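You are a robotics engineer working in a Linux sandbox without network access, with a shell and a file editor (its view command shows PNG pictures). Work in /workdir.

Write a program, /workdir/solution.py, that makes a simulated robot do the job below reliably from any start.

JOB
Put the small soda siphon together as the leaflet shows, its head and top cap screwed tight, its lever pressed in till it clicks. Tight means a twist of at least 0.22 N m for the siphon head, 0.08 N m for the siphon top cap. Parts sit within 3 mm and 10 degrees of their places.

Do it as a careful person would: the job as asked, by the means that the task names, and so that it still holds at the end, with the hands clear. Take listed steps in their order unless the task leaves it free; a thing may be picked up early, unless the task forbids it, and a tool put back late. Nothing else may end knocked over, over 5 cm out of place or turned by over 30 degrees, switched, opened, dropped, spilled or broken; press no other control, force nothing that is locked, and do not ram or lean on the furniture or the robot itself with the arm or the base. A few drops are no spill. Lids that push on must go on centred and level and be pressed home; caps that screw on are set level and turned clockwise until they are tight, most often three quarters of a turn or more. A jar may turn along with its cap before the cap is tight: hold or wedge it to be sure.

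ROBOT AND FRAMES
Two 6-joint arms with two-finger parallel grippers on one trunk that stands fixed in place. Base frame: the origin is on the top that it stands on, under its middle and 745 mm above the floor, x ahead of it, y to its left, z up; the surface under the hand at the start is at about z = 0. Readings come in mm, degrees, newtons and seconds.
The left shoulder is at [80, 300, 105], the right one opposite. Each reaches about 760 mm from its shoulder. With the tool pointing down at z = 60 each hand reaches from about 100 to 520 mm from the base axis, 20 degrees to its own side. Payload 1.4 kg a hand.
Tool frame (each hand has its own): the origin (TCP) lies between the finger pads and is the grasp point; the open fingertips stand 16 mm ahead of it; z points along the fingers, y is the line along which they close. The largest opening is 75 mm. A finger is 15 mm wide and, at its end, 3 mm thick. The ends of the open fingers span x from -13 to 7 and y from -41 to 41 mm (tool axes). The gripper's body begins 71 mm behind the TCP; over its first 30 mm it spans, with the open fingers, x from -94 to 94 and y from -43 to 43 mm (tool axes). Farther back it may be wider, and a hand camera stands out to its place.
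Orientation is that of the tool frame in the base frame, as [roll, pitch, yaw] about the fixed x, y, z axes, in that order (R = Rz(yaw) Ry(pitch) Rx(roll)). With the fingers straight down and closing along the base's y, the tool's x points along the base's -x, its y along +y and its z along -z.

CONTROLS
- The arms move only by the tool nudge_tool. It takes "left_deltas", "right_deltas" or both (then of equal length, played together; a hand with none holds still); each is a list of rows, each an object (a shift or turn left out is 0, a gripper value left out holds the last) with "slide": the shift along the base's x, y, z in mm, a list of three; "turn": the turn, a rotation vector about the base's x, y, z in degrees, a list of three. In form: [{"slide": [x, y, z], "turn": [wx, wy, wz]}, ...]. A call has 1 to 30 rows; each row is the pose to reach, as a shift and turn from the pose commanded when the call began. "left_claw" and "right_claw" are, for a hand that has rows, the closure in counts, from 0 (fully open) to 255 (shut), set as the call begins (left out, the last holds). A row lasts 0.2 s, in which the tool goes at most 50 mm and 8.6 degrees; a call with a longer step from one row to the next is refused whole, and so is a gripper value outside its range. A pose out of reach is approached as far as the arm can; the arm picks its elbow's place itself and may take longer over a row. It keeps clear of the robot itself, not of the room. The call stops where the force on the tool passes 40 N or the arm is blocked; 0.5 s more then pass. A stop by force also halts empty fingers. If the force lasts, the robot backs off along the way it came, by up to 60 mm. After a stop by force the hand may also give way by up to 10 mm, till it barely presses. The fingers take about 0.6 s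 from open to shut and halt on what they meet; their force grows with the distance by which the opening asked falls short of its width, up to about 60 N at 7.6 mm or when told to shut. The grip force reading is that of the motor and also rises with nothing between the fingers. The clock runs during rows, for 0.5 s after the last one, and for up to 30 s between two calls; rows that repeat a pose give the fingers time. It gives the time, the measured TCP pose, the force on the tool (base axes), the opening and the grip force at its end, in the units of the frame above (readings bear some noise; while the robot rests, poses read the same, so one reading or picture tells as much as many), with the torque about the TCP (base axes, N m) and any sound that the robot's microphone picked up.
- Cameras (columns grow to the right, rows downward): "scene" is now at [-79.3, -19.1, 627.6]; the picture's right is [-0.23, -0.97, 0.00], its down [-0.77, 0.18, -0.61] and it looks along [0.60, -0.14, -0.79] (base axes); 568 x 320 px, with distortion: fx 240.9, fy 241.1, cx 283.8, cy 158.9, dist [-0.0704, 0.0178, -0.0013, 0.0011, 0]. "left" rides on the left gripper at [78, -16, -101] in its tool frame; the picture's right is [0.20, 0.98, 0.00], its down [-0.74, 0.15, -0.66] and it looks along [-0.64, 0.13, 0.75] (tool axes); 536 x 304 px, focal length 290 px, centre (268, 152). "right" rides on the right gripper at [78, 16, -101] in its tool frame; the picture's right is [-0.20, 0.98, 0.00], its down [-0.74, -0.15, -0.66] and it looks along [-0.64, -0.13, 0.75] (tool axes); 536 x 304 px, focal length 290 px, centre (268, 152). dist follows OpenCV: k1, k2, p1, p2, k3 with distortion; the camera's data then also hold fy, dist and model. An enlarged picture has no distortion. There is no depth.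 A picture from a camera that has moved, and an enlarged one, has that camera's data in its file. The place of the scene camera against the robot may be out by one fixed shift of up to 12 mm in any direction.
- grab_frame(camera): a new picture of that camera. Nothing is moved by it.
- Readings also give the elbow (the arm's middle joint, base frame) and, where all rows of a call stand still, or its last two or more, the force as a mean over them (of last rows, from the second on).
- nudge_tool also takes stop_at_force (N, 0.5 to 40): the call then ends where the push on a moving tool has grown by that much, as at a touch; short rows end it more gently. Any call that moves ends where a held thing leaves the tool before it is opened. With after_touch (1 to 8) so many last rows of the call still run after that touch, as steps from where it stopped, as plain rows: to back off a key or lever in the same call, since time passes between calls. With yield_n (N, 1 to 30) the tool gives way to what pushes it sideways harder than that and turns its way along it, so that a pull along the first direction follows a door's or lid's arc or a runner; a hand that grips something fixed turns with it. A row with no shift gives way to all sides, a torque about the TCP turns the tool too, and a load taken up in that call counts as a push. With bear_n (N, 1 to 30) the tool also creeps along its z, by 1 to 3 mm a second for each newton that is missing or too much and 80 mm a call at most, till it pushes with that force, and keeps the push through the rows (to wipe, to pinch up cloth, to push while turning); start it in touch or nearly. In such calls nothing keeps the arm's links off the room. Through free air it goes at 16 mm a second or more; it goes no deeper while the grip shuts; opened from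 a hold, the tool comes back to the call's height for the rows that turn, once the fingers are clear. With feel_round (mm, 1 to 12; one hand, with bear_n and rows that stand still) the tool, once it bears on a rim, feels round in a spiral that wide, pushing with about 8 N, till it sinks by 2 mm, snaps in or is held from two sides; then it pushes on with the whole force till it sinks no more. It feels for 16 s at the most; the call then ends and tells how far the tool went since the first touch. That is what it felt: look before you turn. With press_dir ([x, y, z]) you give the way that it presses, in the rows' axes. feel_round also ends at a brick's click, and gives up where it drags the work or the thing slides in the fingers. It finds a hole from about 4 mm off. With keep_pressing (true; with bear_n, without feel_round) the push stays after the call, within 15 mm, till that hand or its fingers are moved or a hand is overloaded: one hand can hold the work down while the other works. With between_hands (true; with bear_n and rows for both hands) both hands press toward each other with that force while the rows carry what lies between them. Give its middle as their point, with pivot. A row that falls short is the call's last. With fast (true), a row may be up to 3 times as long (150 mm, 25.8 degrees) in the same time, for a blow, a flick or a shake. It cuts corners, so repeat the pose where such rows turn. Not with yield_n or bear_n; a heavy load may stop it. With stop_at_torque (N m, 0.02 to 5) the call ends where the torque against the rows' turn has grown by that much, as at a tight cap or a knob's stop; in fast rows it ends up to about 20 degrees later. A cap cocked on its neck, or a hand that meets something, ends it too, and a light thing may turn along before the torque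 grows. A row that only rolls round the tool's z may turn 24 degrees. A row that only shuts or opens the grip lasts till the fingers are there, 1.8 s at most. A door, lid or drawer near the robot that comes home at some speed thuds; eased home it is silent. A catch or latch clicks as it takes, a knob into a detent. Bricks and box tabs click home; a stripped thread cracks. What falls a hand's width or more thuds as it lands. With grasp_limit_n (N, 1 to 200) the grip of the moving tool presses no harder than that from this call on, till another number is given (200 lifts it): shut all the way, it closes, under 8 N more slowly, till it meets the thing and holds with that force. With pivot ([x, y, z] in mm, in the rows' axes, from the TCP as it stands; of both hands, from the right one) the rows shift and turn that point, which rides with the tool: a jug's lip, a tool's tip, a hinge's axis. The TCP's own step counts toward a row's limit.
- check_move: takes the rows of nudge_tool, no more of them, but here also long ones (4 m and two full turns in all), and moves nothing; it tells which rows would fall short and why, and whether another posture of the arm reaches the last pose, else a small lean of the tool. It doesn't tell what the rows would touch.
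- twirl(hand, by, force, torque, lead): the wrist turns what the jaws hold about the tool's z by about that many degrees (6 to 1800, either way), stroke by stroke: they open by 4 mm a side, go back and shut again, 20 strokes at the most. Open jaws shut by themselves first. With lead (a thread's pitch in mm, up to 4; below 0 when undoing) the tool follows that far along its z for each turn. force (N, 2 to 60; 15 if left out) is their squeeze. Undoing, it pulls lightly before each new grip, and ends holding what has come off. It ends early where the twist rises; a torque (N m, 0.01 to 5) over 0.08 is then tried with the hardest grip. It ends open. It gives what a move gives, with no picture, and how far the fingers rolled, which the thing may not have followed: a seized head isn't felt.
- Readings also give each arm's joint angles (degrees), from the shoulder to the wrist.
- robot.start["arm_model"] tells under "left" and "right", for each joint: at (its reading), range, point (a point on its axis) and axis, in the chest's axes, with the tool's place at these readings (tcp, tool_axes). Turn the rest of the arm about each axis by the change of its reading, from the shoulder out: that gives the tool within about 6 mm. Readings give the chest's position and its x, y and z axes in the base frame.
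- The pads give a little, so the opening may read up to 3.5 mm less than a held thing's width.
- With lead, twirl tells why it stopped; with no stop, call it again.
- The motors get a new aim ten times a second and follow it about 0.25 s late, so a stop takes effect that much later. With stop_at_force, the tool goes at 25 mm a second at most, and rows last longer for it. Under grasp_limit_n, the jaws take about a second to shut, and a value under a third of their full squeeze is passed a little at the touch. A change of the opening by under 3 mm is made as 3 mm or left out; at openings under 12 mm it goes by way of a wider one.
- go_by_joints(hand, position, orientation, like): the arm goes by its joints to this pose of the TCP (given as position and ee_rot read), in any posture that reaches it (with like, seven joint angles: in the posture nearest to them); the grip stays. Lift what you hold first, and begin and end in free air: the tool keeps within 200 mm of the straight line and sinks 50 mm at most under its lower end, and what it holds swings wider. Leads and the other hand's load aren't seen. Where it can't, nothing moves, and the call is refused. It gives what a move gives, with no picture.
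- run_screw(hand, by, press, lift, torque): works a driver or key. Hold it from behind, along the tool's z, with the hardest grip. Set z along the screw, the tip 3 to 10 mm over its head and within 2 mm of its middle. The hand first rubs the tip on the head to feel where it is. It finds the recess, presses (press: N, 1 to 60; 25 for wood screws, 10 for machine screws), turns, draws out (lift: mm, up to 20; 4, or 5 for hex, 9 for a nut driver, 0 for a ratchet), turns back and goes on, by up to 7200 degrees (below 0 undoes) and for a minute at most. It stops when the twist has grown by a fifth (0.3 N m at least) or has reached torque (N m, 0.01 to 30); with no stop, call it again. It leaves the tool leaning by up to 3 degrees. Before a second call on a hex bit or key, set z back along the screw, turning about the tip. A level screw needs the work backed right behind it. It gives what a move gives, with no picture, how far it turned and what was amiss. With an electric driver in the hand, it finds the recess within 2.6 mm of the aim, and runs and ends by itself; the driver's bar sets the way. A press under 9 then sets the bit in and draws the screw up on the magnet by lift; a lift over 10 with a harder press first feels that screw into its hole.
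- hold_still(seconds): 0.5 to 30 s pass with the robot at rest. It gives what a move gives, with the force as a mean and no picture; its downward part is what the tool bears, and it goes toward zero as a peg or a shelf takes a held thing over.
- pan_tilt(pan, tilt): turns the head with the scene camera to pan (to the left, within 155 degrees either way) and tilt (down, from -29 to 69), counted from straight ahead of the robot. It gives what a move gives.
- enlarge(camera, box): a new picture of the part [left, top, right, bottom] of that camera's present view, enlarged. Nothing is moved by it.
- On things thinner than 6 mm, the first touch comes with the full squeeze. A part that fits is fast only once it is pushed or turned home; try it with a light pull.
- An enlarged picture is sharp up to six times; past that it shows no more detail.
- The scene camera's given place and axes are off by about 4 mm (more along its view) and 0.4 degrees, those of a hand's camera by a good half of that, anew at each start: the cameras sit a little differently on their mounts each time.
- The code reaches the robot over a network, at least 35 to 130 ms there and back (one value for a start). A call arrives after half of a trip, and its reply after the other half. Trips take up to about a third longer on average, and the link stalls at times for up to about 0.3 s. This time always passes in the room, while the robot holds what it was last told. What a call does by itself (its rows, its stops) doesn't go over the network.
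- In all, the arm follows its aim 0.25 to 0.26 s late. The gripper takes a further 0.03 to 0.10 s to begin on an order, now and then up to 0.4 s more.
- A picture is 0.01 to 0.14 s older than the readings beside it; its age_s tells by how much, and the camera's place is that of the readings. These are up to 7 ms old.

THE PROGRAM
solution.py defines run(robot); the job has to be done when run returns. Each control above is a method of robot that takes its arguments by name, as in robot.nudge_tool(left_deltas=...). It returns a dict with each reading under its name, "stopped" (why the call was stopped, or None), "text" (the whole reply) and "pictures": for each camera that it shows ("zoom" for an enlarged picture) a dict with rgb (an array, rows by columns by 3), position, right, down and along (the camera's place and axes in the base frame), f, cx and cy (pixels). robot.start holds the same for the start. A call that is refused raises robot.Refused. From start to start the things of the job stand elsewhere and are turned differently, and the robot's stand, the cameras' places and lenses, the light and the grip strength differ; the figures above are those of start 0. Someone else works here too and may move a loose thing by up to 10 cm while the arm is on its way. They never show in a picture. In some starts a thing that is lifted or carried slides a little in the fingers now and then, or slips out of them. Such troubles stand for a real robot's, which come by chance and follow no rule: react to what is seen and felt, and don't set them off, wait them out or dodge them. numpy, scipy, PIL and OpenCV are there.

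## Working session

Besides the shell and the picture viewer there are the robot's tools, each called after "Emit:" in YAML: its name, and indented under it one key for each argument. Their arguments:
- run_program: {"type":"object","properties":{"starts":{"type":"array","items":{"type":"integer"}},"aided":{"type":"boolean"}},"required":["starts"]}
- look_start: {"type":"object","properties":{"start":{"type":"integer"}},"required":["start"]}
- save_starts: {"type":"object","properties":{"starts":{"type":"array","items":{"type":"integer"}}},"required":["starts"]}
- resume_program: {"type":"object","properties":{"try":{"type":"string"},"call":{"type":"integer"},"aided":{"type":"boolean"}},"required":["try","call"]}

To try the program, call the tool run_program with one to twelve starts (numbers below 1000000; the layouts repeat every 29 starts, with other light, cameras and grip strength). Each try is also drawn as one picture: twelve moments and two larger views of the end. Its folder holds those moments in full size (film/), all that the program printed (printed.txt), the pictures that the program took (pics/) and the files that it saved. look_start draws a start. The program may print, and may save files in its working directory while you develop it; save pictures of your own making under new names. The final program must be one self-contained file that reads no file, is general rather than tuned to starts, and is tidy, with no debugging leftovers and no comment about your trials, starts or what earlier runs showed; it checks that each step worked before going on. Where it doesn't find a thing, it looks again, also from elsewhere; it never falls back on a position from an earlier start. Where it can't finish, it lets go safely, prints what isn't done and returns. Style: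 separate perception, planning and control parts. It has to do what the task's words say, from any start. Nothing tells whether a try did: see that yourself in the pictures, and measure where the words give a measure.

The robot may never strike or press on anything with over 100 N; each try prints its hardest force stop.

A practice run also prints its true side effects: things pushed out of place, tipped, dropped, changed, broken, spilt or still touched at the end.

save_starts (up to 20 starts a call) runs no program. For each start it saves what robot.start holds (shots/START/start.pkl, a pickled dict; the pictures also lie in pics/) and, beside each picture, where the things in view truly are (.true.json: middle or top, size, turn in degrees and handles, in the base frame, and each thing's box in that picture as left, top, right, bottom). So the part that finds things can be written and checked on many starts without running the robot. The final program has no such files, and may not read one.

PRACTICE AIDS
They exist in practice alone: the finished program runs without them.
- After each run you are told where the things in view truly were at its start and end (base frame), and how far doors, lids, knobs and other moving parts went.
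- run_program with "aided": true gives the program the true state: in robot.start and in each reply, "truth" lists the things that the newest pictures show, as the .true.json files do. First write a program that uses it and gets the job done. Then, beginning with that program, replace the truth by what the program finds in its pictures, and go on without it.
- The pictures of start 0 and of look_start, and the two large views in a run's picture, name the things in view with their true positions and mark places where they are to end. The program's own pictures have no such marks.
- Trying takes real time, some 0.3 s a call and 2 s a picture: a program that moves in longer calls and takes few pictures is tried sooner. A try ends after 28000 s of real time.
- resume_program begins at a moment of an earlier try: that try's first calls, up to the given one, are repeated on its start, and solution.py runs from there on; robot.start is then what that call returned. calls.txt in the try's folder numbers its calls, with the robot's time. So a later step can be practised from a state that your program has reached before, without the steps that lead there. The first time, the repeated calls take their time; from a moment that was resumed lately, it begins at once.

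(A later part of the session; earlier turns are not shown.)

```bash
cd /workdir; cat src/n_siphon.py src/p_job.py
```

```text
# =====================================================================================
# Control: putting a part into the siphon, and screwing it down
# =====================================================================================

class Mating:
    """A held part on its way into the siphon. Heights are those of its foot.
    The bias is how far it truly hangs from where it is reckoned to be."""

    def __init__(self, mover, hand, spin):
        self.mover, self.eyes, self.bottle = mover, mover.eyes, mover.world.bottle
        self.hand, self.watcher, self.thing, self.part = hand, mover.partner(hand), hand.load, hand.load.part
        self.spin = spin
        self.top = self.part.gates[0] + 14
        steep = unit(apply(inv(self.thing.in_hand), self.eyes.mounts[hand.side][:3, 3]))[2] > 0.8
        own = () if steep or self.part.name == 'tube' else (hand.side,)
        self.cameras = own + (self.watcher.side, 'scene')
        self.bias, self.offset, self.height, self.lag = np.zeros(3), np.zeros(3), self.top, np.zeros(6)

    def pose_at(self, height):
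        return pose(self.bottle.T[:3, 3] + height * EZ, rot_z(self.spin))

    def tool(self, height):
        return shifted(self.pose_at(height), self.offset - self.bias) @ inv(self.thing.in_hand)

    @property
    def held(self):
        return shifted(self.hand.pose @ self.thing.in_hand, self.bias)

    @property
    def foot(self):
        return self.held[:3, 3] - self.bottle.T[:3, 3]

    @property
    def mouth(self):
        return self.pose_at(self.part.gates[0])[:3, 3]

    def present(self):
        """Bring the part over the siphon, and the other hand's camera to where it sees both from the side."""
        mover, eyes, hand = self.mover, self.eyes, self.hand
        mover.go(hand, hand.joints_for(self.tool(self.top)))
        mover.check_load(hand)
        cameras = [name for name in self.cameras if name != self.watcher.side and eyes.commands(name, self.mouth)]
        seen = hand.side in cameras and eyes.sight(hand, self.bottle)
        if not (self.post_watcher(*cameras[:1]) and eyes.sight(self.watcher, self.bottle) or seen):
            self.bottle.suspect = True
            raise Trouble('the bottle is not where it was')

    def post_watcher(self, camera=None):
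        """Take the other hand to a lookout across the view of a camera. Tells whether there is one."""
        watcher, blind = self.watcher, camera and heading(self.mouth - self.eyes.camera(camera).eye)
        for lookout in self.mover.planner.posts(self.hand, self.part, self.tool(self.part.release), blind)[:3]:
            watcher.open()
            if self.mover.drive(watcher, lookout.plan):
                return True
        return False

    def views(self, gate, reach):
        """Views of the part over a gate. If the cameras as they stand are not enough, the watcher goes round."""
        for name in self.cameras:
            yield self.eyes.over_siphon(name, self.thing, self.held, gate, reach)
        if self.post_watcher(self.watcher.side):
            yield self.eyes.over_siphon(self.watcher.side, self.thing, self.held, gate, reach)

    def measure(self, gate, reach):
        """See from two sides how the part truly hangs over a gate. Tells whether that worked."""
        T = self.eyes.compare(self.thing, self.views(gate, reach), self.held, gate, reach)
        if T is None:
            return False
        held = self.hand.pose @ self.thing.in_hand
        turn = align(held[:3, 2], T[:3, 2]) if self.thing.body.round else T[:3, :3] @ held[:3, :3].T
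        held = turned(held, turn, apply(held, self.part.grip))
        self.thing.in_hand, self.bias = inv(self.hand.pose) @ held, T[:3, 3] - held[:3, 3]
        print('  foot', self.foot, 'bias', self.bias)  # dev
        return True

    def sink(self, height, speed=6.0):
        """Straight down or up, allowing for the lag of the joints."""
        hand, heights = self.hand, np.linspace(self.height, height, 2 + int(abs(height - self.height) / 4))
        path = [hand.joints_for(self.tool(z)) for z in heights]
        self.height = height
        hand.require(hand.follow([hand.aim] + [q + hand.lead(q) + self.lag for q in path[1:]], speed))

    def hover(self, height, across):
        """Come down to a height in free air, again and again till the joints' lag in sinking is learnt."""
        for attempt in range(8):
            self.sink(height + 8)
            self.sink(height)
            miss = self.foot - self.offset - height * EZ
            there = norm(miss[:2]) < across * max(1.0, attempt / 4) and abs(miss[2]) < 1.8
            behind = np.clip(self.hand.joints_for(self.tool(height)) - self.hand.joints, -1.0, 1.0)
            self.lag += (0.25 if there else 0.6) * behind
            if there:
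                break
        print('  hover', attempt, self.foot)  # dev

    def descend(self, height, leeway):
        """Sink till the foot is at a height, pushing no more than gently. Tells whether it got about there."""
        self.sink(height)
        if self.foot[2] > height + 1.0:
            self.sink(height - min(self.foot[2] - height, 3.0))
        state(self.hand, f'descend {height} foot {self.foot}')  # dev
        return self.foot[2] < height + leeway

    def insert(self):
        """Take the part down through its gates, to where it is let go."""
        gates = self.part.gates
        try:
            self.hover(gates[0] + 7, 3.0)
            if not (self.measure(gates[0], 4.0) or self.measure(gates[0], 10.0)):
                raise Trouble(f'the {self.part.name} cannot be seen over the siphon')
            for gate, below in zip(gates, [gate + 4 for gate in gates[1:]] + [self.part.release]):
                self.pass_gate(gate, below)
            if self.part.name == 'lever':
                self.press_home()
        except Exception:
            self.bottle.oriented, self.bottle.doubt = False, 12.0
            self.hand.exert(self.part.weight, apply(self.thing.in_hand, self.thing.body.centre))
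            self.height = self.foot[2]
            self.sink(self.top)
            raise

    def pass_gate(self, gate, below):
        """Line the part up over a gate and peck till it is through. Later rounds try a little to each side."""
        for attempt in range(6):
            self.offset = np.zeros(3)
            for _ in range(3):
                self.hover(gate + 3, 1.2)
                before = self.bias
                if not self.measure(gate, 3.0) or norm((self.bias - before)[:2]) < 1.2:
                    break
            self.offset = 0.8 * (attempt > 1) * direction(90 * attempt)
            for _ in range(3):
                self.hover(gate + 3, 0.6)
                if self.peck(gate, below):
                    return
                self.bottle.landmark = None
        raise Trouble(f'the {self.part.name} does not go in')

    def peck(self, gate, below):
        """Sink through a gate to a height below it, stage by stage. Tells whether the part got in."""
        for depth in [depth for depth in (5, 15, 30, 55, 85, 120) if depth < gate - below - 2] + [gate - below]:
            if not self.descend(gate - depth, np.clip(depth / 5, 2, 12)):
                if depth > 10:
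                    raise Trouble(f'the {self.part.name} sticks on its way down')
                return False
        return True

    def press_home(self):
        """Push ever harder till there is a click."""
        link = self.mover.link
        link.heard = []
        for force in range(6, 32, 3):
            self.hand.exert(-force, self.part.depth)
            self.sink(self.part.seat)
            state(self.hand, f'press {force} foot {self.foot}')  # dev
            if link.heard:
                break
        self.hand.exert()
        self.sink(self.part.seat)
        if not link.heard:
            raise Trouble(f'the {self.part.name} does not click')

    def let_go(self):
        """Open the hand and draw it back."""
        hand = self.hand
        T = pose(self.mover.planner.site + EZ * self.part.berth, rot_z(heading(self.held[:3, 0])))
        hand.relax()
        hand.open(self.part.opening)
        self.thing.shape, self.bottle.landmark = self.thing.body.shape, None
        self.mover.world.fit(self.thing, T)
        hand.line(backed(hand.pose, 35))


class Turning:
    """A hand that turns a part on the siphon clockwise, in strokes from a first heading to a last one.
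    With a holder on the bottle that screws the part down; without one, the whole siphon turns."""

    def __init__(self, mover, hand, part, first, last, holder=None):
        self.mover, self.world, self.hand, self.part, self.holder = mover, mover.world, hand, part, holder
        self.first, self.last, self.yaw = first, last, last

    @property
    def height(self):
        return self.world.fitted[self.part.name][2, 3]

    @property
    def twist(self):
        """The twist between the two hands: the mean of three rough readings."""
        return (self.hand.torque[2] - self.hand.effort(twisting=True)[3] - self.holder.torque[2]) / 3

    def tool(self, yaw):
        return self.mover.planner.turning_pose(self.part, self.height, yaw)

    def __enter__(self):
        hand, partner = self.hand, self.mover.partner(self.hand)
        hand.open(self.part.opening)
        if partner.idle:
            postures = np.array([hand.joints_for(self.tool(yaw)) for yaw in np.linspace(self.first, self.last, 5)])
            self.mover.rest(partner, hand.arm_balls(postures))
        self.mover.go(hand, hand.joints_for(backed(self.tool(self.last), 35)))
        self.mover.confirm(hand, self.world.bottle)
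        if self.holder:
            self.mover.take_hold(self.holder)
        hand.line(self.tool(self.last))
        return self

    def __exit__(self, *_):
        self.hand.relax()
        self.hand.open(self.part.opening)
        self.hand.line(backed(self.hand.pose, 35))

    def wind_back(self):
        yaws = np.linspace(self.yaw, self.first, 2 + int((self.first - self.yaw) / 3))
        self.hand.require(self.hand.sweep([self.tool(yaw) for yaw in yaws]))
        self.yaw = self.first

    def stroke(self, span):
        """Grip, turn bit by bit and let go. Tells whether the part was so firm that the fingers slid on it."""
        hand, part, bottle = self.hand, self.part, self.world.bottle
        hand.reach(self.tool(self.first), part.depth, across=1.0, rise=1.5)
        if abs(hand.close(part.squeeze) - part.width + 1.5) > 2.7:
            raise Trouble(f'the grip on the {part.name} failed')
        start, centre, firm = hand.pose, apply(hand.pose, part.depth), False
        drop = min(part.pitch / 360, max(0.0, self.height - part.seat) / span) if self.holder else 0.0
        bottle.landmark, bottle.oriented = None, bottle.oriented and part.name != 'head'
        hand.exert(-1.5, part.depth)
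        twists = []  # dev
        stops = span * np.array((0, 0.4, 0.52, 0.64, 1) if self.holder else (0, 1))
        for begin, end in zip(stops, stops[1:]):
            turns = np.linspace(begin, end, 2 + int((end - begin) / 2))[1:]
            poses = [shifted(turned(start, rot_z(-turn), centre), -EZ * drop * turn) for turn in turns]
            hand.require(hand.sweep(poses, turn=5.0))
            firm = self.holder is not None and self.twist > part.firm
            if self.holder: twists.append((self.twist, hand.torque[2], -hand.effort(twisting=True)[3], -self.holder.torque[2]))  # dev
            if firm:
                break
        turn = -rotvec(hand.pose[:3, :3] @ start[:3, :3].T)[2]
        print(f'stroke {part.name} h {self.height:.1f} turn {turn:.0f}', np.array(twists).ravel(), f'w {hand.opening}', bottle.T[:2, 3])  # dev
        hand.relax()
        hand.open(part.opening)
        self.yaw = self.first - turn
        self.world.fitted[part.name] = shifted(self.world.fitted[part.name], -EZ * drop * turn)
        if part.name == 'head' and not firm:
            bottle.T = bottle.T @ pose(rotation=rot_z(-turn))
        if self.holder:
            self.mover.follow_hold(self.holder)
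        return firm

    def tighten(self):
        """Screw on till the fingers have slid in three strokes running. Tells whether it came to that."""
        span, firm = self.first - self.last, 0
        for _ in range(5 + math.ceil(360 / span * (1.2 + (self.height - self.part.seat) / self.part.pitch))):
            self.wind_back()
            firm = firm + 1 if self.stroke(span) else 0
            if firm == 3:
                return True
        return False


# =====================================================================================
# The job
# =====================================================================================

Step = collections.namedtuple('Step', 'title work')


class Job:
    """The steps of the leaflet. Each starts from what is known of the table, so that it can be tried again."""

    TRIES = 12

    def __init__(self, robot):
        self.mover = Mover(robot)
        self.link, self.world, self.hands = self.mover.link, self.mover.world, self.mover.hands
        self.eyes, self.planner, self.survey = self.mover.eyes, self.mover.planner, Survey(self.mover.eyes)
        self.steps = [Step('look at the table', self.prepare),
                      Step('stand the bottle between the arms', self.site_bottle)]
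        for name in ORDER:
            self.steps.append(self.fitting(name))
            if PARTS[name].pitch:
                self.steps.append(Step(f'screw the {name} tight', functools.partial(self.screw, PARTS[name])))
        self.steps.append(Step('take the hands clear', self.clear))

    def fitting(self, name):
        return Step(f'put the {name} in place', functools.partial(self.fit, self.world.things[name]))

    def run(self):
        troubles, tried, upset = collections.Counter(), collections.defaultdict(list), False
        while self.steps and troubles[self.steps[0].title] < self.TRIES:
            title, work = self.steps[0]
            self.mover.tried = tried[title]
            if not upset: checkpoint(self, title)  # dev
            try:
                if upset:
                    self.recover()
                work()
                self.steps.pop(0)
                upset = False
            except Exception as trouble:
                if not isinstance(trouble, Trouble): import traceback; print(traceback.format_exc())  # dev
                print(f'Trouble: {trouble}')
                troubles[title] += 1
                upset = True
        if self.steps:
                self.clear()
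            print('Not done: ' + '; '.join(step.title for step in self.steps))
        else:
            print('The siphon is put together.')

    @contextlib.contextmanager
    def risking(self, names):
        """If the work at the siphon goes wrong meanwhile, go back to make sure of some parts that sit loose there."""
        try:
            yield
        except Exception:
            self.steps[:0] = map(self.fitting, names)
            raise

    # ---- finding things

    def missing(self):
        held = [hand.load for hand in self.hands.values()]
        return [thing for thing in self.world.things.values()
                if thing.T is None and thing.name not in self.world.fitted and thing not in held]

    def prepare(self):
        self.world.ground.learn(self.eyes.camera('scene'))
        for hand in self.hands.values():
            self.mover.rise(hand)
            if not self.eyes.measure_mount(hand):
                self.eyes.measure_mount(hand)
        for hand in self.hands.values():
            hand.travel([hand.joints, FOLDED])
        self.link.call('pan_tilt', pan=0, tilt=55)
        self.world.ground.learn(self.eyes.picture('scene'))
        self.survey.find('scene', self.missing(), closely=True)
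        for hand in self.hands.values():
            self.take_bearings(hand)
            self.mover.rest(hand)
        self.hunt(list(self.world.things.values()))

    def take_bearings(self, hand):
        """Learn where a hand truly is, by looking at standing things from two sides and from a safe distance."""
        marks = [thing for thing in self.world.loose() if thing.standing and thing.name not in ('tube', 'spring')]
        blind, looks = None, 0
        for least, thing in itertools.product((45, 35), marks):
            point, room = apply(thing.T, thing.shape.middle), 25 if looks else least
            for lookout in self.planner.lookouts(hand, point, (10, 25, 40), (270, 330), room, blind=blind)[:1]:
                self.mover.go(hand, lookout.plan)
                if self.eyes.sight(hand, thing):
                    blind, looks = heading(point - self.eyes.camera(hand.side).eye), looks + 1
                    self.glance_round(hand, [mark for mark in marks if mark is not thing])
            if looks == 2:
                return
        if not looks:
            raise Trouble(f'the {hand.side} hand cannot take its bearings')

    def glance_round(self, hand, marks):
        """Sight the two nearest of some things that a hand's camera shows."""
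        seen = 0
        for mark in sorted(marks, key=lambda mark: norm(mark.centre - hand.pose[:3, 3])):
            if seen < 2 and self.eyes.glance(hand, mark):
                seen += 1

    def viewpoints(self):
        """Cameras to search with, each brought into place when its turn comes, and whether to search closely."""
        coverage = Coverage(self.survey)
        for camera in ('scene',) + SIDES:
            yield camera, False
        coverage.discount('scene')
        for hand in self.hands.values():
            self.mover.rest(hand)
        yield 'scene', True
        coverage.discount('scene')
        postures = [(hand.side, joints) for hand in self.hands.values() if hand.load is None
                    for joints in self.planner.vantages(hand)]
        for side, joints in itertools.islice(iter(lambda: coverage.best_view(postures), None), 16):
            coverage.discount(side, joints)
            self.hands[side].open()
            with contextlib.suppress(Trouble):
                self.mover.go(self.hands[side], joints)
            yield side, False

    def make_sure(self, thing):
        """Take a close look at a thing that has been found only dimly. Tells whether its place is known after that."""
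        hand = self.mover.look_down_on(thing, self.hands.values()) if thing.T is not None and thing.dim else None
        if hand is not None:
            if thing.tumbled:
                self.survey.find(hand.side, [thing])
            if not self.eyes.sight(hand, thing):
                thing.lose()
        return thing.T is not None

    def hunt(self, things):
        """Search for things from more and more places. Gives those that are still missing."""
        things = [thing for thing in things if not self.make_sure(thing)]
        for camera, closely in self.viewpoints() if things else ():
            self.survey.find(camera, things, closely)
            things = [thing for thing in things if not self.make_sure(thing)]
            if not things:
                break
        for thing in things:
            thing.decoys.clear()
        return things

    def check_table(self):
        """Find again whatever has gone from its place."""
        vanished = self.survey.vanished()
        gone = [thing for thing in self.world.loose() if thing.suspect or thing in vanished]
        print('  gone', [thing.name for thing in gone])  # dev
        for thing in gone:
            thing.lose()
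        self.hunt([thing for thing in self.missing() if thing in gone])

    def recover(self):
        for hand in self.hands.values():
            hand.relax(keep_weight=True)
            if hand.load is not None:
                with contextlib.suppress(Trouble):
                    self.mover.check_load(hand)
        self.check_table()

    def need(self, *things):
        for thing in self.hunt([thing for thing in self.missing() if thing in things]):
            raise Trouble(f'the {thing.name} cannot be found')

    def holder_of(self, thing):
        return next((hand for hand in self.hands.values() if hand.load is thing), None)

    # ---- the steps

    def site_bottle(self):
        bottle = self.world.bottle
        self.set_down_loads()
        self.need(bottle)
        site = self.planner.best_site()
        print('site', site, self.planner.site)  # dev
        if norm(site - self.planner.site) > 1:
            self.mover.carry_bottle(site)

    def set_down_loads(self):
        for hand in self.hands.values():
            if hand.load is not None:
                self.mover.lay_down(hand)

    def fit(self, thing):
        self.need(self.world.bottle)
        if thing.name not in self.world.fitted:
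            self.put_in(thing)
        self.check_seat(thing)

    def put_in(self, thing):
        if not self.planner.fittable(thing.part):
            self.site_bottle()
            raise Trouble(f'the bottle stood where the {thing.name} cannot be fitted')
        if not self.holder_of(thing):
            self.set_down_loads()
        self.need(thing)
        hand = self.holder_of(thing) or self.fetch(thing)
        self.check_table()
        self.need(self.world.bottle)
        spins = [self.mover.find_slot()] if thing.name == 'lever' else None
        matings = best_first(option._replace(merit=option.merit - wariness(self.mover.tried, hand, option.plan[1]))
                             for option in self.planner.matings(hand, thing.part, thing.in_hand, spins))
        if top_merit(matings) < -2 or hand.attempts == 2:
            self.set_down_loads()
            self.mover.tried.clear()
            raise Trouble(f'the {thing.name} cannot be fitted as it is held')
        spin, tool = matings[0].plan
        self.mover.tried.append((hand, tool))
        hand.attempts += 1
        mating = Mating(self.mover, hand, spin)
        mating.present()
        with self.risking([name for name in list(self.world.fitted)[-1:] if not PARTS[name].pitch]):
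            mating.insert()
        mating.let_go()

    def check_seat(self, thing):
        """Make sure that a part has stayed where it was put: by seeing it there, or else by finding it nowhere else."""
        guess = self.world.bottle.T @ self.world.fitted[thing.name]
        T = self.mover.find_seated(thing, guess)
        print('seated', thing.name, None if T is None else (T[:3, 3] - guess[:3, 3], np.degrees(T[:2, 2])))  # dev
        if T is None:
            self.world.unfit(thing)
            if not self.hunt([thing]) and thing.dim:
                self.set_down_loads()
                self.hunt([thing])
            if thing.T is not None and not thing.dim:
                raise Trouble(f'the {thing.name} has fallen off the siphon')
            self.world.fit(thing, guess)
        elif T[2, 3] > thing.part.berth + 2.8:
            raise Trouble(f'the {thing.name} sits too high')
        elif thing.part.pitch:
            self.world.fit(thing, T)

    def fetch(self, thing):
        """Pick a part up, after whatever it takes to make that possible. Gives the hand."""
        for _ in range(4):
            if not self.make_handy(thing):
                break
            self.mover.tried.clear()
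            self.need(thing)
        spins = [self.face_slot(thing)] if thing.name == 'lever' else None
        return self.mover.pick(thing, lambda: self.planner.picks(thing, spins))[0]

    def make_handy(self, thing):
        """Move a part that lies badly for being picked and fitted. Tells whether it has been moved."""
        doubt, picks = 3 * len(self.mover.tried), self.planner.picks(thing)
        direct = top_merit(picks) - doubt
        if direct > 30:
            return False
        shifting = top_merit(self.planner.grips(thing, fitting=False)) - doubt
        if max(direct - 10, shifting) < -12 and self.planner.drags(thing):
            self.mover.drag(thing)
            self.make_sure(thing)
        elif top_merit(self.planner.resettings(thing)) > direct + 45:
            self.mover.reset(thing)
        elif not picks:
            self.mover.turn_over(thing)
        else:
            return False
        return True

    def face_slot(self, lever):
        """Turn the siphon, if the lever is then easier to fit. Gives the heading of its slot."""
        slot, turns = self.mover.find_slot(), np.arange(0, 360, 10)
        merits = np.array([top_merit(self.planner.picks(lever, [slot - turn])) for turn in turns])
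        steady = ndimage.minimum_filter1d(merits, 3, mode='wrap') - turns / 60
        print('lever merits', merits.round())  # dev
        if merits[0] < steady.max() - 4:
            self.turn_siphon(turns[np.argmax(steady)])
        return self.mover.find_slot()

    def turn_siphon(self, angle):
        """Turn the whole siphon clockwise by its tight head."""
        head = PARTS['head']
        yaws, hand = max(((self.planner.sweeps(hand, head)[0], hand) for hand in self.hands.values()),
                         key=lambda way: len(way[0]))
        if len(yaws) < 6:
            raise Trouble('no hand can turn the siphon')
        spare = max(0, len(yaws) - 23) // 2
        goal = slot_heading(self.world) - angle
        with Turning(self.mover, hand, head, yaws[spare], yaws[-1 - spare]) as turning:
            for _ in range(10):
                turning.wind_back()
                self.mover.confirm(hand, self.world.bottle)
                left = (slot_heading(self.world) - goal + 20) % 360 - 20
                if left < 5:
                    return
                turning.stroke(min(left, turning.first - turning.last))

    def screw(self, part):
        self.need(self.world.bottle)
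        ways = self.planner.screwings(part)
        if not ways:
            self.site_bottle()
            raise Trouble(f'the bottle stood where the {part.name} cannot be screwed on')
        _, hand, (hold, first, last) = ways[0]
        holder, thing = self.mover.partner(hand), self.world.things[part.name]
        with self.risking([part.name]):
            with self.mover.holding(holder, hold), Turning(self.mover, hand, part, first, last, holder) as turning:
                firm = turning.tighten()
            if part.name == 'head':
                self.mover.find_slot()
            T = self.mover.find_seated(thing, self.world.bottle.T @ self.world.fitted[part.name])
            if T is None:
                raise Trouble(f'the {part.name} cannot be seen on the siphon')
        print('screwed', T[:3, 3], heading(T[:3, 0]))  # dev
        self.world.fit(thing, T)
        if not firm or T[2, 3] > part.seat + 2.2:
            raise Trouble(f'the {part.name} is not tight')
        self.world.fit(thing, pose(rotation=T[:3, :3]))

    def clear(self):
        self.set_down_loads()
        for hand in self.hands.values():
            self.mover.rest(hand)


def run(robot):
    Job(robot).run()
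```

```bash
cd /workdir; cat src/m_moves.py; cat ed.py
```

```text
# =====================================================================================
# Control: moving through the room, picking up and putting down
# =====================================================================================

class Mover:
    """The two arms at work among the things. Each of its moves leaves the hands in free air, also where it fails."""

    def __init__(self, robot):
        self.link = Link(robot)
        self.world = World()
        self.calibration = Calibration()
        self.hands = {side: Hand(self.link, self.calibration.models[side]) for side in SIDES}
        self.eyes = Eyes(self.link, self.hands, self.calibration, self.world)
        self.planner = Planner(self.world, self.hands)
        self.tried, self.held_at = [], None

    def partner(self, hand):
        return self.hands[other(hand.side)]

    @staticmethod
    def rise(hand, height=285.0):
        """Straight up from whatever is between the fingers, leaning no more than the wrist needs."""
        start, lean, poses = hand.pose, 0.0, []
        axis = direction(heading(start[:3, 3] - ARM_BASE[hand.side]) - 90)
        for z in np.arange(start[2, 3] + 5, height, 5.0):
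            while True:
                T = pose((*start[:2, 3], z), rot(axis * lean) @ start[:3, :3])
                if joint_margin(hand.side, hand.model.joints_for(T)) > 3 or lean > 60:
                    break
                lean += 0.5
            poses.append(T)
        if poses:
            hand.require(hand.sweep(poses, speed=25.0))

    def drive(self, hand, goal):
        """Take an arm to a posture on a free path, if there is one. Tells whether there was."""
        space = self.planner.space(hand, busy=self.partner(hand).arm_balls())
        gaps = space.gaps(goal)[0]
        for margin in (22.0, 9.0) if gaps[-2] > -3 and gaps.min() > -9 else ():
            path = plan_path(space, hand.joints, goal, margin)
            if path is not None:
                hand.travel(path)
                return True
        return False

    def go(self, hand, goal):
        """Take an arm to a posture. An idle partner makes way."""
        partner, there = self.partner(hand), hand.arm_balls(goal)
        crowded = (Balls(partner.arm_balls()).distance(there[:, :3]) - there[:, 3]).min() < 55
        if crowded and partner.idle or not self.drive(hand, goal):
            if partner.idle:
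                self.rest(partner, there)
            if not self.drive(hand, goal):
                raise Trouble(f'there is no free path for the {hand.side} arm')

    def rest(self, hand, shun=None):
        goal = self.planner.rests(hand, shun)
        if np.abs(goal - hand.joints).max() > 4 and not self.drive(hand, goal):
            raise Trouble(f'the {hand.side} arm cannot get out of the way')

    def confirm(self, hand, thing, reach=None):
        if not self.eyes.sight(hand, thing, reach):
            thing.suspect = True
            raise Trouble(f'the {thing.name} is not where it was')

    def round_siphon(self, height):
        """The cameras that may show the siphon at a height: first all as they stand, then each hand's from lookouts."""
        yield SIDES + ('scene',)
        point, blind = self.planner.site + EZ * height, None
        for hand in list(self.hands.values()) * 2:
            busy = self.partner(hand).arm_balls()
            lookouts = hand.idle and self.planner.lookouts(hand, point, (25, 35, 45), (190, 220), 12, busy, blind)
            if lookouts:
                hand.open()
                self.go(hand, lookouts[0].plan)
                blind = heading(point - self.eyes.camera(hand.side).eye)
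                yield (hand.side,)

    def find_seated(self, thing, guess):
        """The pose of a part that should sit on the siphon, seen from as many lookouts as it takes; or None."""
        poses = (self.eyes.seated(thing, cameras[:2], guess)
                 for cameras in self.round_siphon(max(guess[2, 3], 170) - 5))
        return next((T for T in poses if T is not None), None)

    def find_slot(self):
        """The heading of the slot for the lever. If that is in doubt, it is seen from as many lookouts as it takes."""
        if not self.world.bottle.oriented:
            for hand in self.hands.values():
                if hand.load is not None:
                    self.rest(hand)
            if not any(map(self.eyes.find_spout, self.round_siphon(205))):
                self.world.bottle.suspect = True
                raise Trouble('the spout cannot be seen')
        return slot_heading(self.world)

    def look_down_on(self, thing, hands):
        """Bring a free hand's camera over a thing, whose known height then tells its distance.
        Gives the hand, or None."""
        lookouts = []
        for hand in (hand for hand in hands if hand.load is None):
            busy = None if self.partner(hand).idle else self.partner(hand).arm_balls()
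            lookouts += self.planner.overlooks(hand, thing, busy)
        for _, hand, joints in best_first(lookouts)[:1]:
            hand.open()
            self.go(hand, joints)
            if thing.name == 'tube' and self.world.things['stand'].T is not None:
                self.eyes.glance(hand, self.world.things['stand'])
            return hand
        return None

    def approach(self, thing, choose):
        """Bring a hand before the best of some grasps, and choose anew by what it sees there. Gives hand and grasp."""
        def standoff(option):
            return backed(thing.T @ option.plan.tool, option.plan.part.standoff)

        hand, earlier = self.look_down_on(thing, [option.hand for option in choose()[:1]]), list(self.tried)
        if hand is not None:
            self.confirm(hand, thing)
        for visit in range(4):
            options = best_first(option._replace(merit=option.merit - wariness(earlier, option.hand, standoff(option)))
                                 for option in choose())
            if not options:
                break
            for option in options if visit else ():
                good = option.hand is hand and option.merit > options[0].merit - 6
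                if good and np.all(np.less(gap(hand.pose, standoff(option)), (28, 20))):
                    return hand, option.plan
            _, hand, grasp = options[0]
            print('approach', thing.name, hand.side, len(options), f'merit {options[0].merit:.0f} lean {grasp.lean}', hand.model.joints_for(thing.T @ grasp.tool))  # dev
            self.tried.append((hand, standoff(options[0])))
            hand.open(grasp.part.opening)
            self.go(hand, hand.joints_for(standoff(options[0])))
            self.confirm(hand, thing)
            reach = Balls(moved_balls(thing.T @ grasp.tool, hand.balls()))
            for neighbour in self.world.loose():
                balls = self.world.balls_of(neighbour)
                if 2 < neighbour.doubt and (reach.distance(balls[:, :3]) - balls[:, 3]).min() < neighbour.doubt + 2:
                    self.eyes.glance(hand, neighbour)
        thing.suspect = thing.dim = thing.dim or not thing.body.vivid
        raise Trouble(f'there is no way to grip the {thing.name}')

    def pick(self, thing, choose):
        """Pick a thing up from the table by one of the grasps that choose offers. Gives the hand and the grasp."""
        hand, grasp = self.approach(thing, choose)
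        part = grasp.part
        hand.open(part.opening)
        try:
            hand.line(backed(thing.T @ grasp.tool, part.standoff - 26))
            self.confirm(hand, thing, 5)
            hand.reach(thing.T @ grasp.tool, part.depth, across=0.7, rise=0.7, speed=8)
            state(hand, 'at grasp')  # dev
            self.grip(hand, thing, part)
        except Exception:
            thing.suspect, thing.landmark = True, None
            hand.open(part.opening)
            hand.line(backed(hand.pose, part.standoff))
            raise
        hand.line(shifted(hand.pose, EZ * part.lift), speed=8)
        state(hand, 'lifted')  # dev
        self.check_load(hand)
        return hand, grasp

    @staticmethod
    def grip(hand, thing, part):
        in_hand = inv(hand.pose) @ thing.T
        if part.name == 'seal':
            hand.pinch(part.width - 3.5)
            in_hand = in_hand @ pose(rotation=rot_z(heading(in_hand[1, :3]) - 90))
            thing.shape = Squashed(thing.body.shape, (hand.opening + 1.8) / part.width)
        elif not part.width - 5 < hand.close(part.squeeze) < part.width + 3:
            state(hand, 'bad grip')  # dev
            raise Trouble(f'the grip on the {thing.name} failed')
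        thing.in_hand = shifted(in_hand, -EY * apply(in_hand, part.grip)[1])
        thing.T = thing.landmark = thing.scene_ray = None
        hand.load, hand.width, hand.attempts = thing, hand.opening, 0
        hand.exert(part.weight, apply(thing.in_hand, thing.body.centre))

    def check_load(self, hand):
        """See how a hand holds its load now. If that is gone, the hand opens."""
        thing = hand.load
        seen = hand.holds and (self.eyes.inspect(hand) or self.eyes.inspect(hand, 14.0))
        if not seen:
            self.link.call('hold_still', seconds=1.0)
        if not hand.holds or not seen and thing.name == 'seal':
            hand.open(thing.part.opening)
            thing.lose()
            raise Trouble(f'the {thing.name} has left the hand')
        return seen

    def put_down(self, hand, part, T):
        """Set the load down at a pose on the table just below. If that is no resting pose, it has to be found anew."""
        thing = hand.load
        self.check_load(hand)
        hand.reach(shifted(T, 5 * EZ) @ inv(thing.in_hand), across=2.0, speed=8)
        hand.line(shifted(T, -2.5 * EZ) @ inv(thing.in_hand), speed=5, keep_lag=True)
        state(hand, 'put down')  # dev
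        hand.relax()
        thing.place(settled(thing.body, hand.pose @ thing.in_hand), 4.0)
        thing.shape = thing.body.shape
        hand.open(part.opening)
        hand.line(backed(hand.pose, part.standoff))
        if gap(T, settled(thing.body, T))[1] > 5:
            thing.lose()
        else:
            self.confirm(hand, thing)

    def carry_bottle(self, site):
        hand, grasp = self.pick(self.world.bottle, lambda: self.planner.carries(site))
        if self.partner(hand).idle:
            postures = np.array([hand.joints_for(T @ grasp.tool) for T in grasp.sequel])
            self.rest(self.partner(hand), hand.arm_balls(postures))
        route = [T @ inv(hand.load.in_hand) for T in grasp.sequel]
        hand.line(route[0])
        poses = [blend(a, b, t) for a, b in zip(route, route[1:]) for t in (0.25, 0.5, 0.75, 1)]
        hand.require(hand.sweep(poses, speed=20, turn=5))
        self.put_down(hand, grasp.part, pose(site, rot_z(heading(grasp.sequel[-1][:3, 0]))))

    def reset(self, thing):
        """Lay a thing down elsewhere, turned so that it can be picked for fitting."""
        hand, grasp = self.pick(thing, lambda: self.planner.resettings(thing))
        tool = grasp.sequel @ grasp.tool
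        self.go(hand, hand.joints_for(shifted(tool, EZ * grasp.part.lift)))
        self.put_down(hand, grasp.part, settled(thing.body, tool @ thing.in_hand))

    def turn_over(self, thing):
        hand, grasp = self.pick(thing, lambda: self.planner.turnovers(thing))
        self.lay_down(hand, grasp.part)

    def drag(self, thing):
        """Move a thing over the table with the tips of the shut fingers. It has to be found anew after that."""
        hand, grasp = self.approach(thing, lambda: self.planner.drags(thing))
        start = thing.T @ grasp.tool
        try:
            hand.line(backed(start, 25))
            hand.reach(start, (0, 0, 14), across=1.5, speed=8)
            hand.line(shifted(start, grasp.sequel), speed=5)
        finally:
            thing.place(shifted(thing.T, 0.9 * (hand.pose - start)[:3, 3] * (1, 1, 0)), 15.0)
            thing.landmark, thing.dim, thing.tumbled = None, True, True
            hand.line(backed(shifted(hand.pose, -0.08 * grasp.sequel), 50))

    def lay_down(self, hand, part=None):
        """Get rid of a hand's load, gently."""
        part = part or hand.load.part
        if self.partner(hand).idle:
            self.rest(self.partner(hand))
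        for _, _, T in self.planner.riddances(hand)[:3]:
            if self.drive(hand, hand.joints_for(shifted(T, EZ * part.lift) @ inv(hand.load.in_hand))):
                return self.put_down(hand, part, T)
        raise Trouble(f'there is no place to lay the {part.name} down')

    @contextlib.contextmanager
    def holding(self, hand, hold):
        """Hold the bottle by its body meanwhile."""
        bottle, hold = self.world.bottle, shifted(hold, -self.planner.site)
        hand.open()
        self.go(hand, hand.joints_for(backed(shifted(hold, self.planner.site), 60)))
        self.confirm(hand, bottle)
        try:
            hand.line(backed(shifted(hold, self.planner.site), 45))
            hand.reach(shifted(hold, self.planner.site), speed=8)
            if abs(hand.close(40) - bottle.part.width + 1) > 5:
                raise Trouble('the grip on the bottle failed')
            hand.relax()
            state(hand, 'holding')  # dev
            bottle.landmark = None
            self.take_hold(hand)
            try:
                yield
            finally:
                hand.relax()
                self.follow_hold(hand)
        finally:
            bottle.landmark, bottle.doubt = None, 4.0
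            hand.open()
            hand.line(backed(hand.pose, 60))

    def take_hold(self, hand):
        """Take down which point of a hand that holds the bottle is on the bottle's axis."""
        self.held_at = apply(inv(hand.pose), self.planner.site + EZ * hand.pose[2, 3])

    def follow_hold(self, hand):
        """A holding arm gives way. Take down where it has the bottle now."""
        self.world.bottle.T = pose(apply(hand.pose, self.held_at) * (1, 1, 0), self.world.bottle.T[:3, :3])
def sub(f, a, b, n=1):
    p = '/workdir/src/' + f + '.py'; s = open(p).read()
    assert s.count(a) >= 1 and (n == 0 or s.count(a) == n), (f, a[:60], s.count(a))
    open(p, 'w').write(s.replace(a, b))
def cut(f, a, b, new):
    """replace from the start of a up to (not including) b; b=None: to the end"""
    p = '/workdir/src/' + f + '.py'; s = open(p).read()
    assert s.count(a) == 1, (f, a[:60], s.count(a))
    i = s.index(a); j = len(s) if b is None else s.index(b, i + 1)
    open(p, 'w').write(s[:i] + new + s[j:])
```

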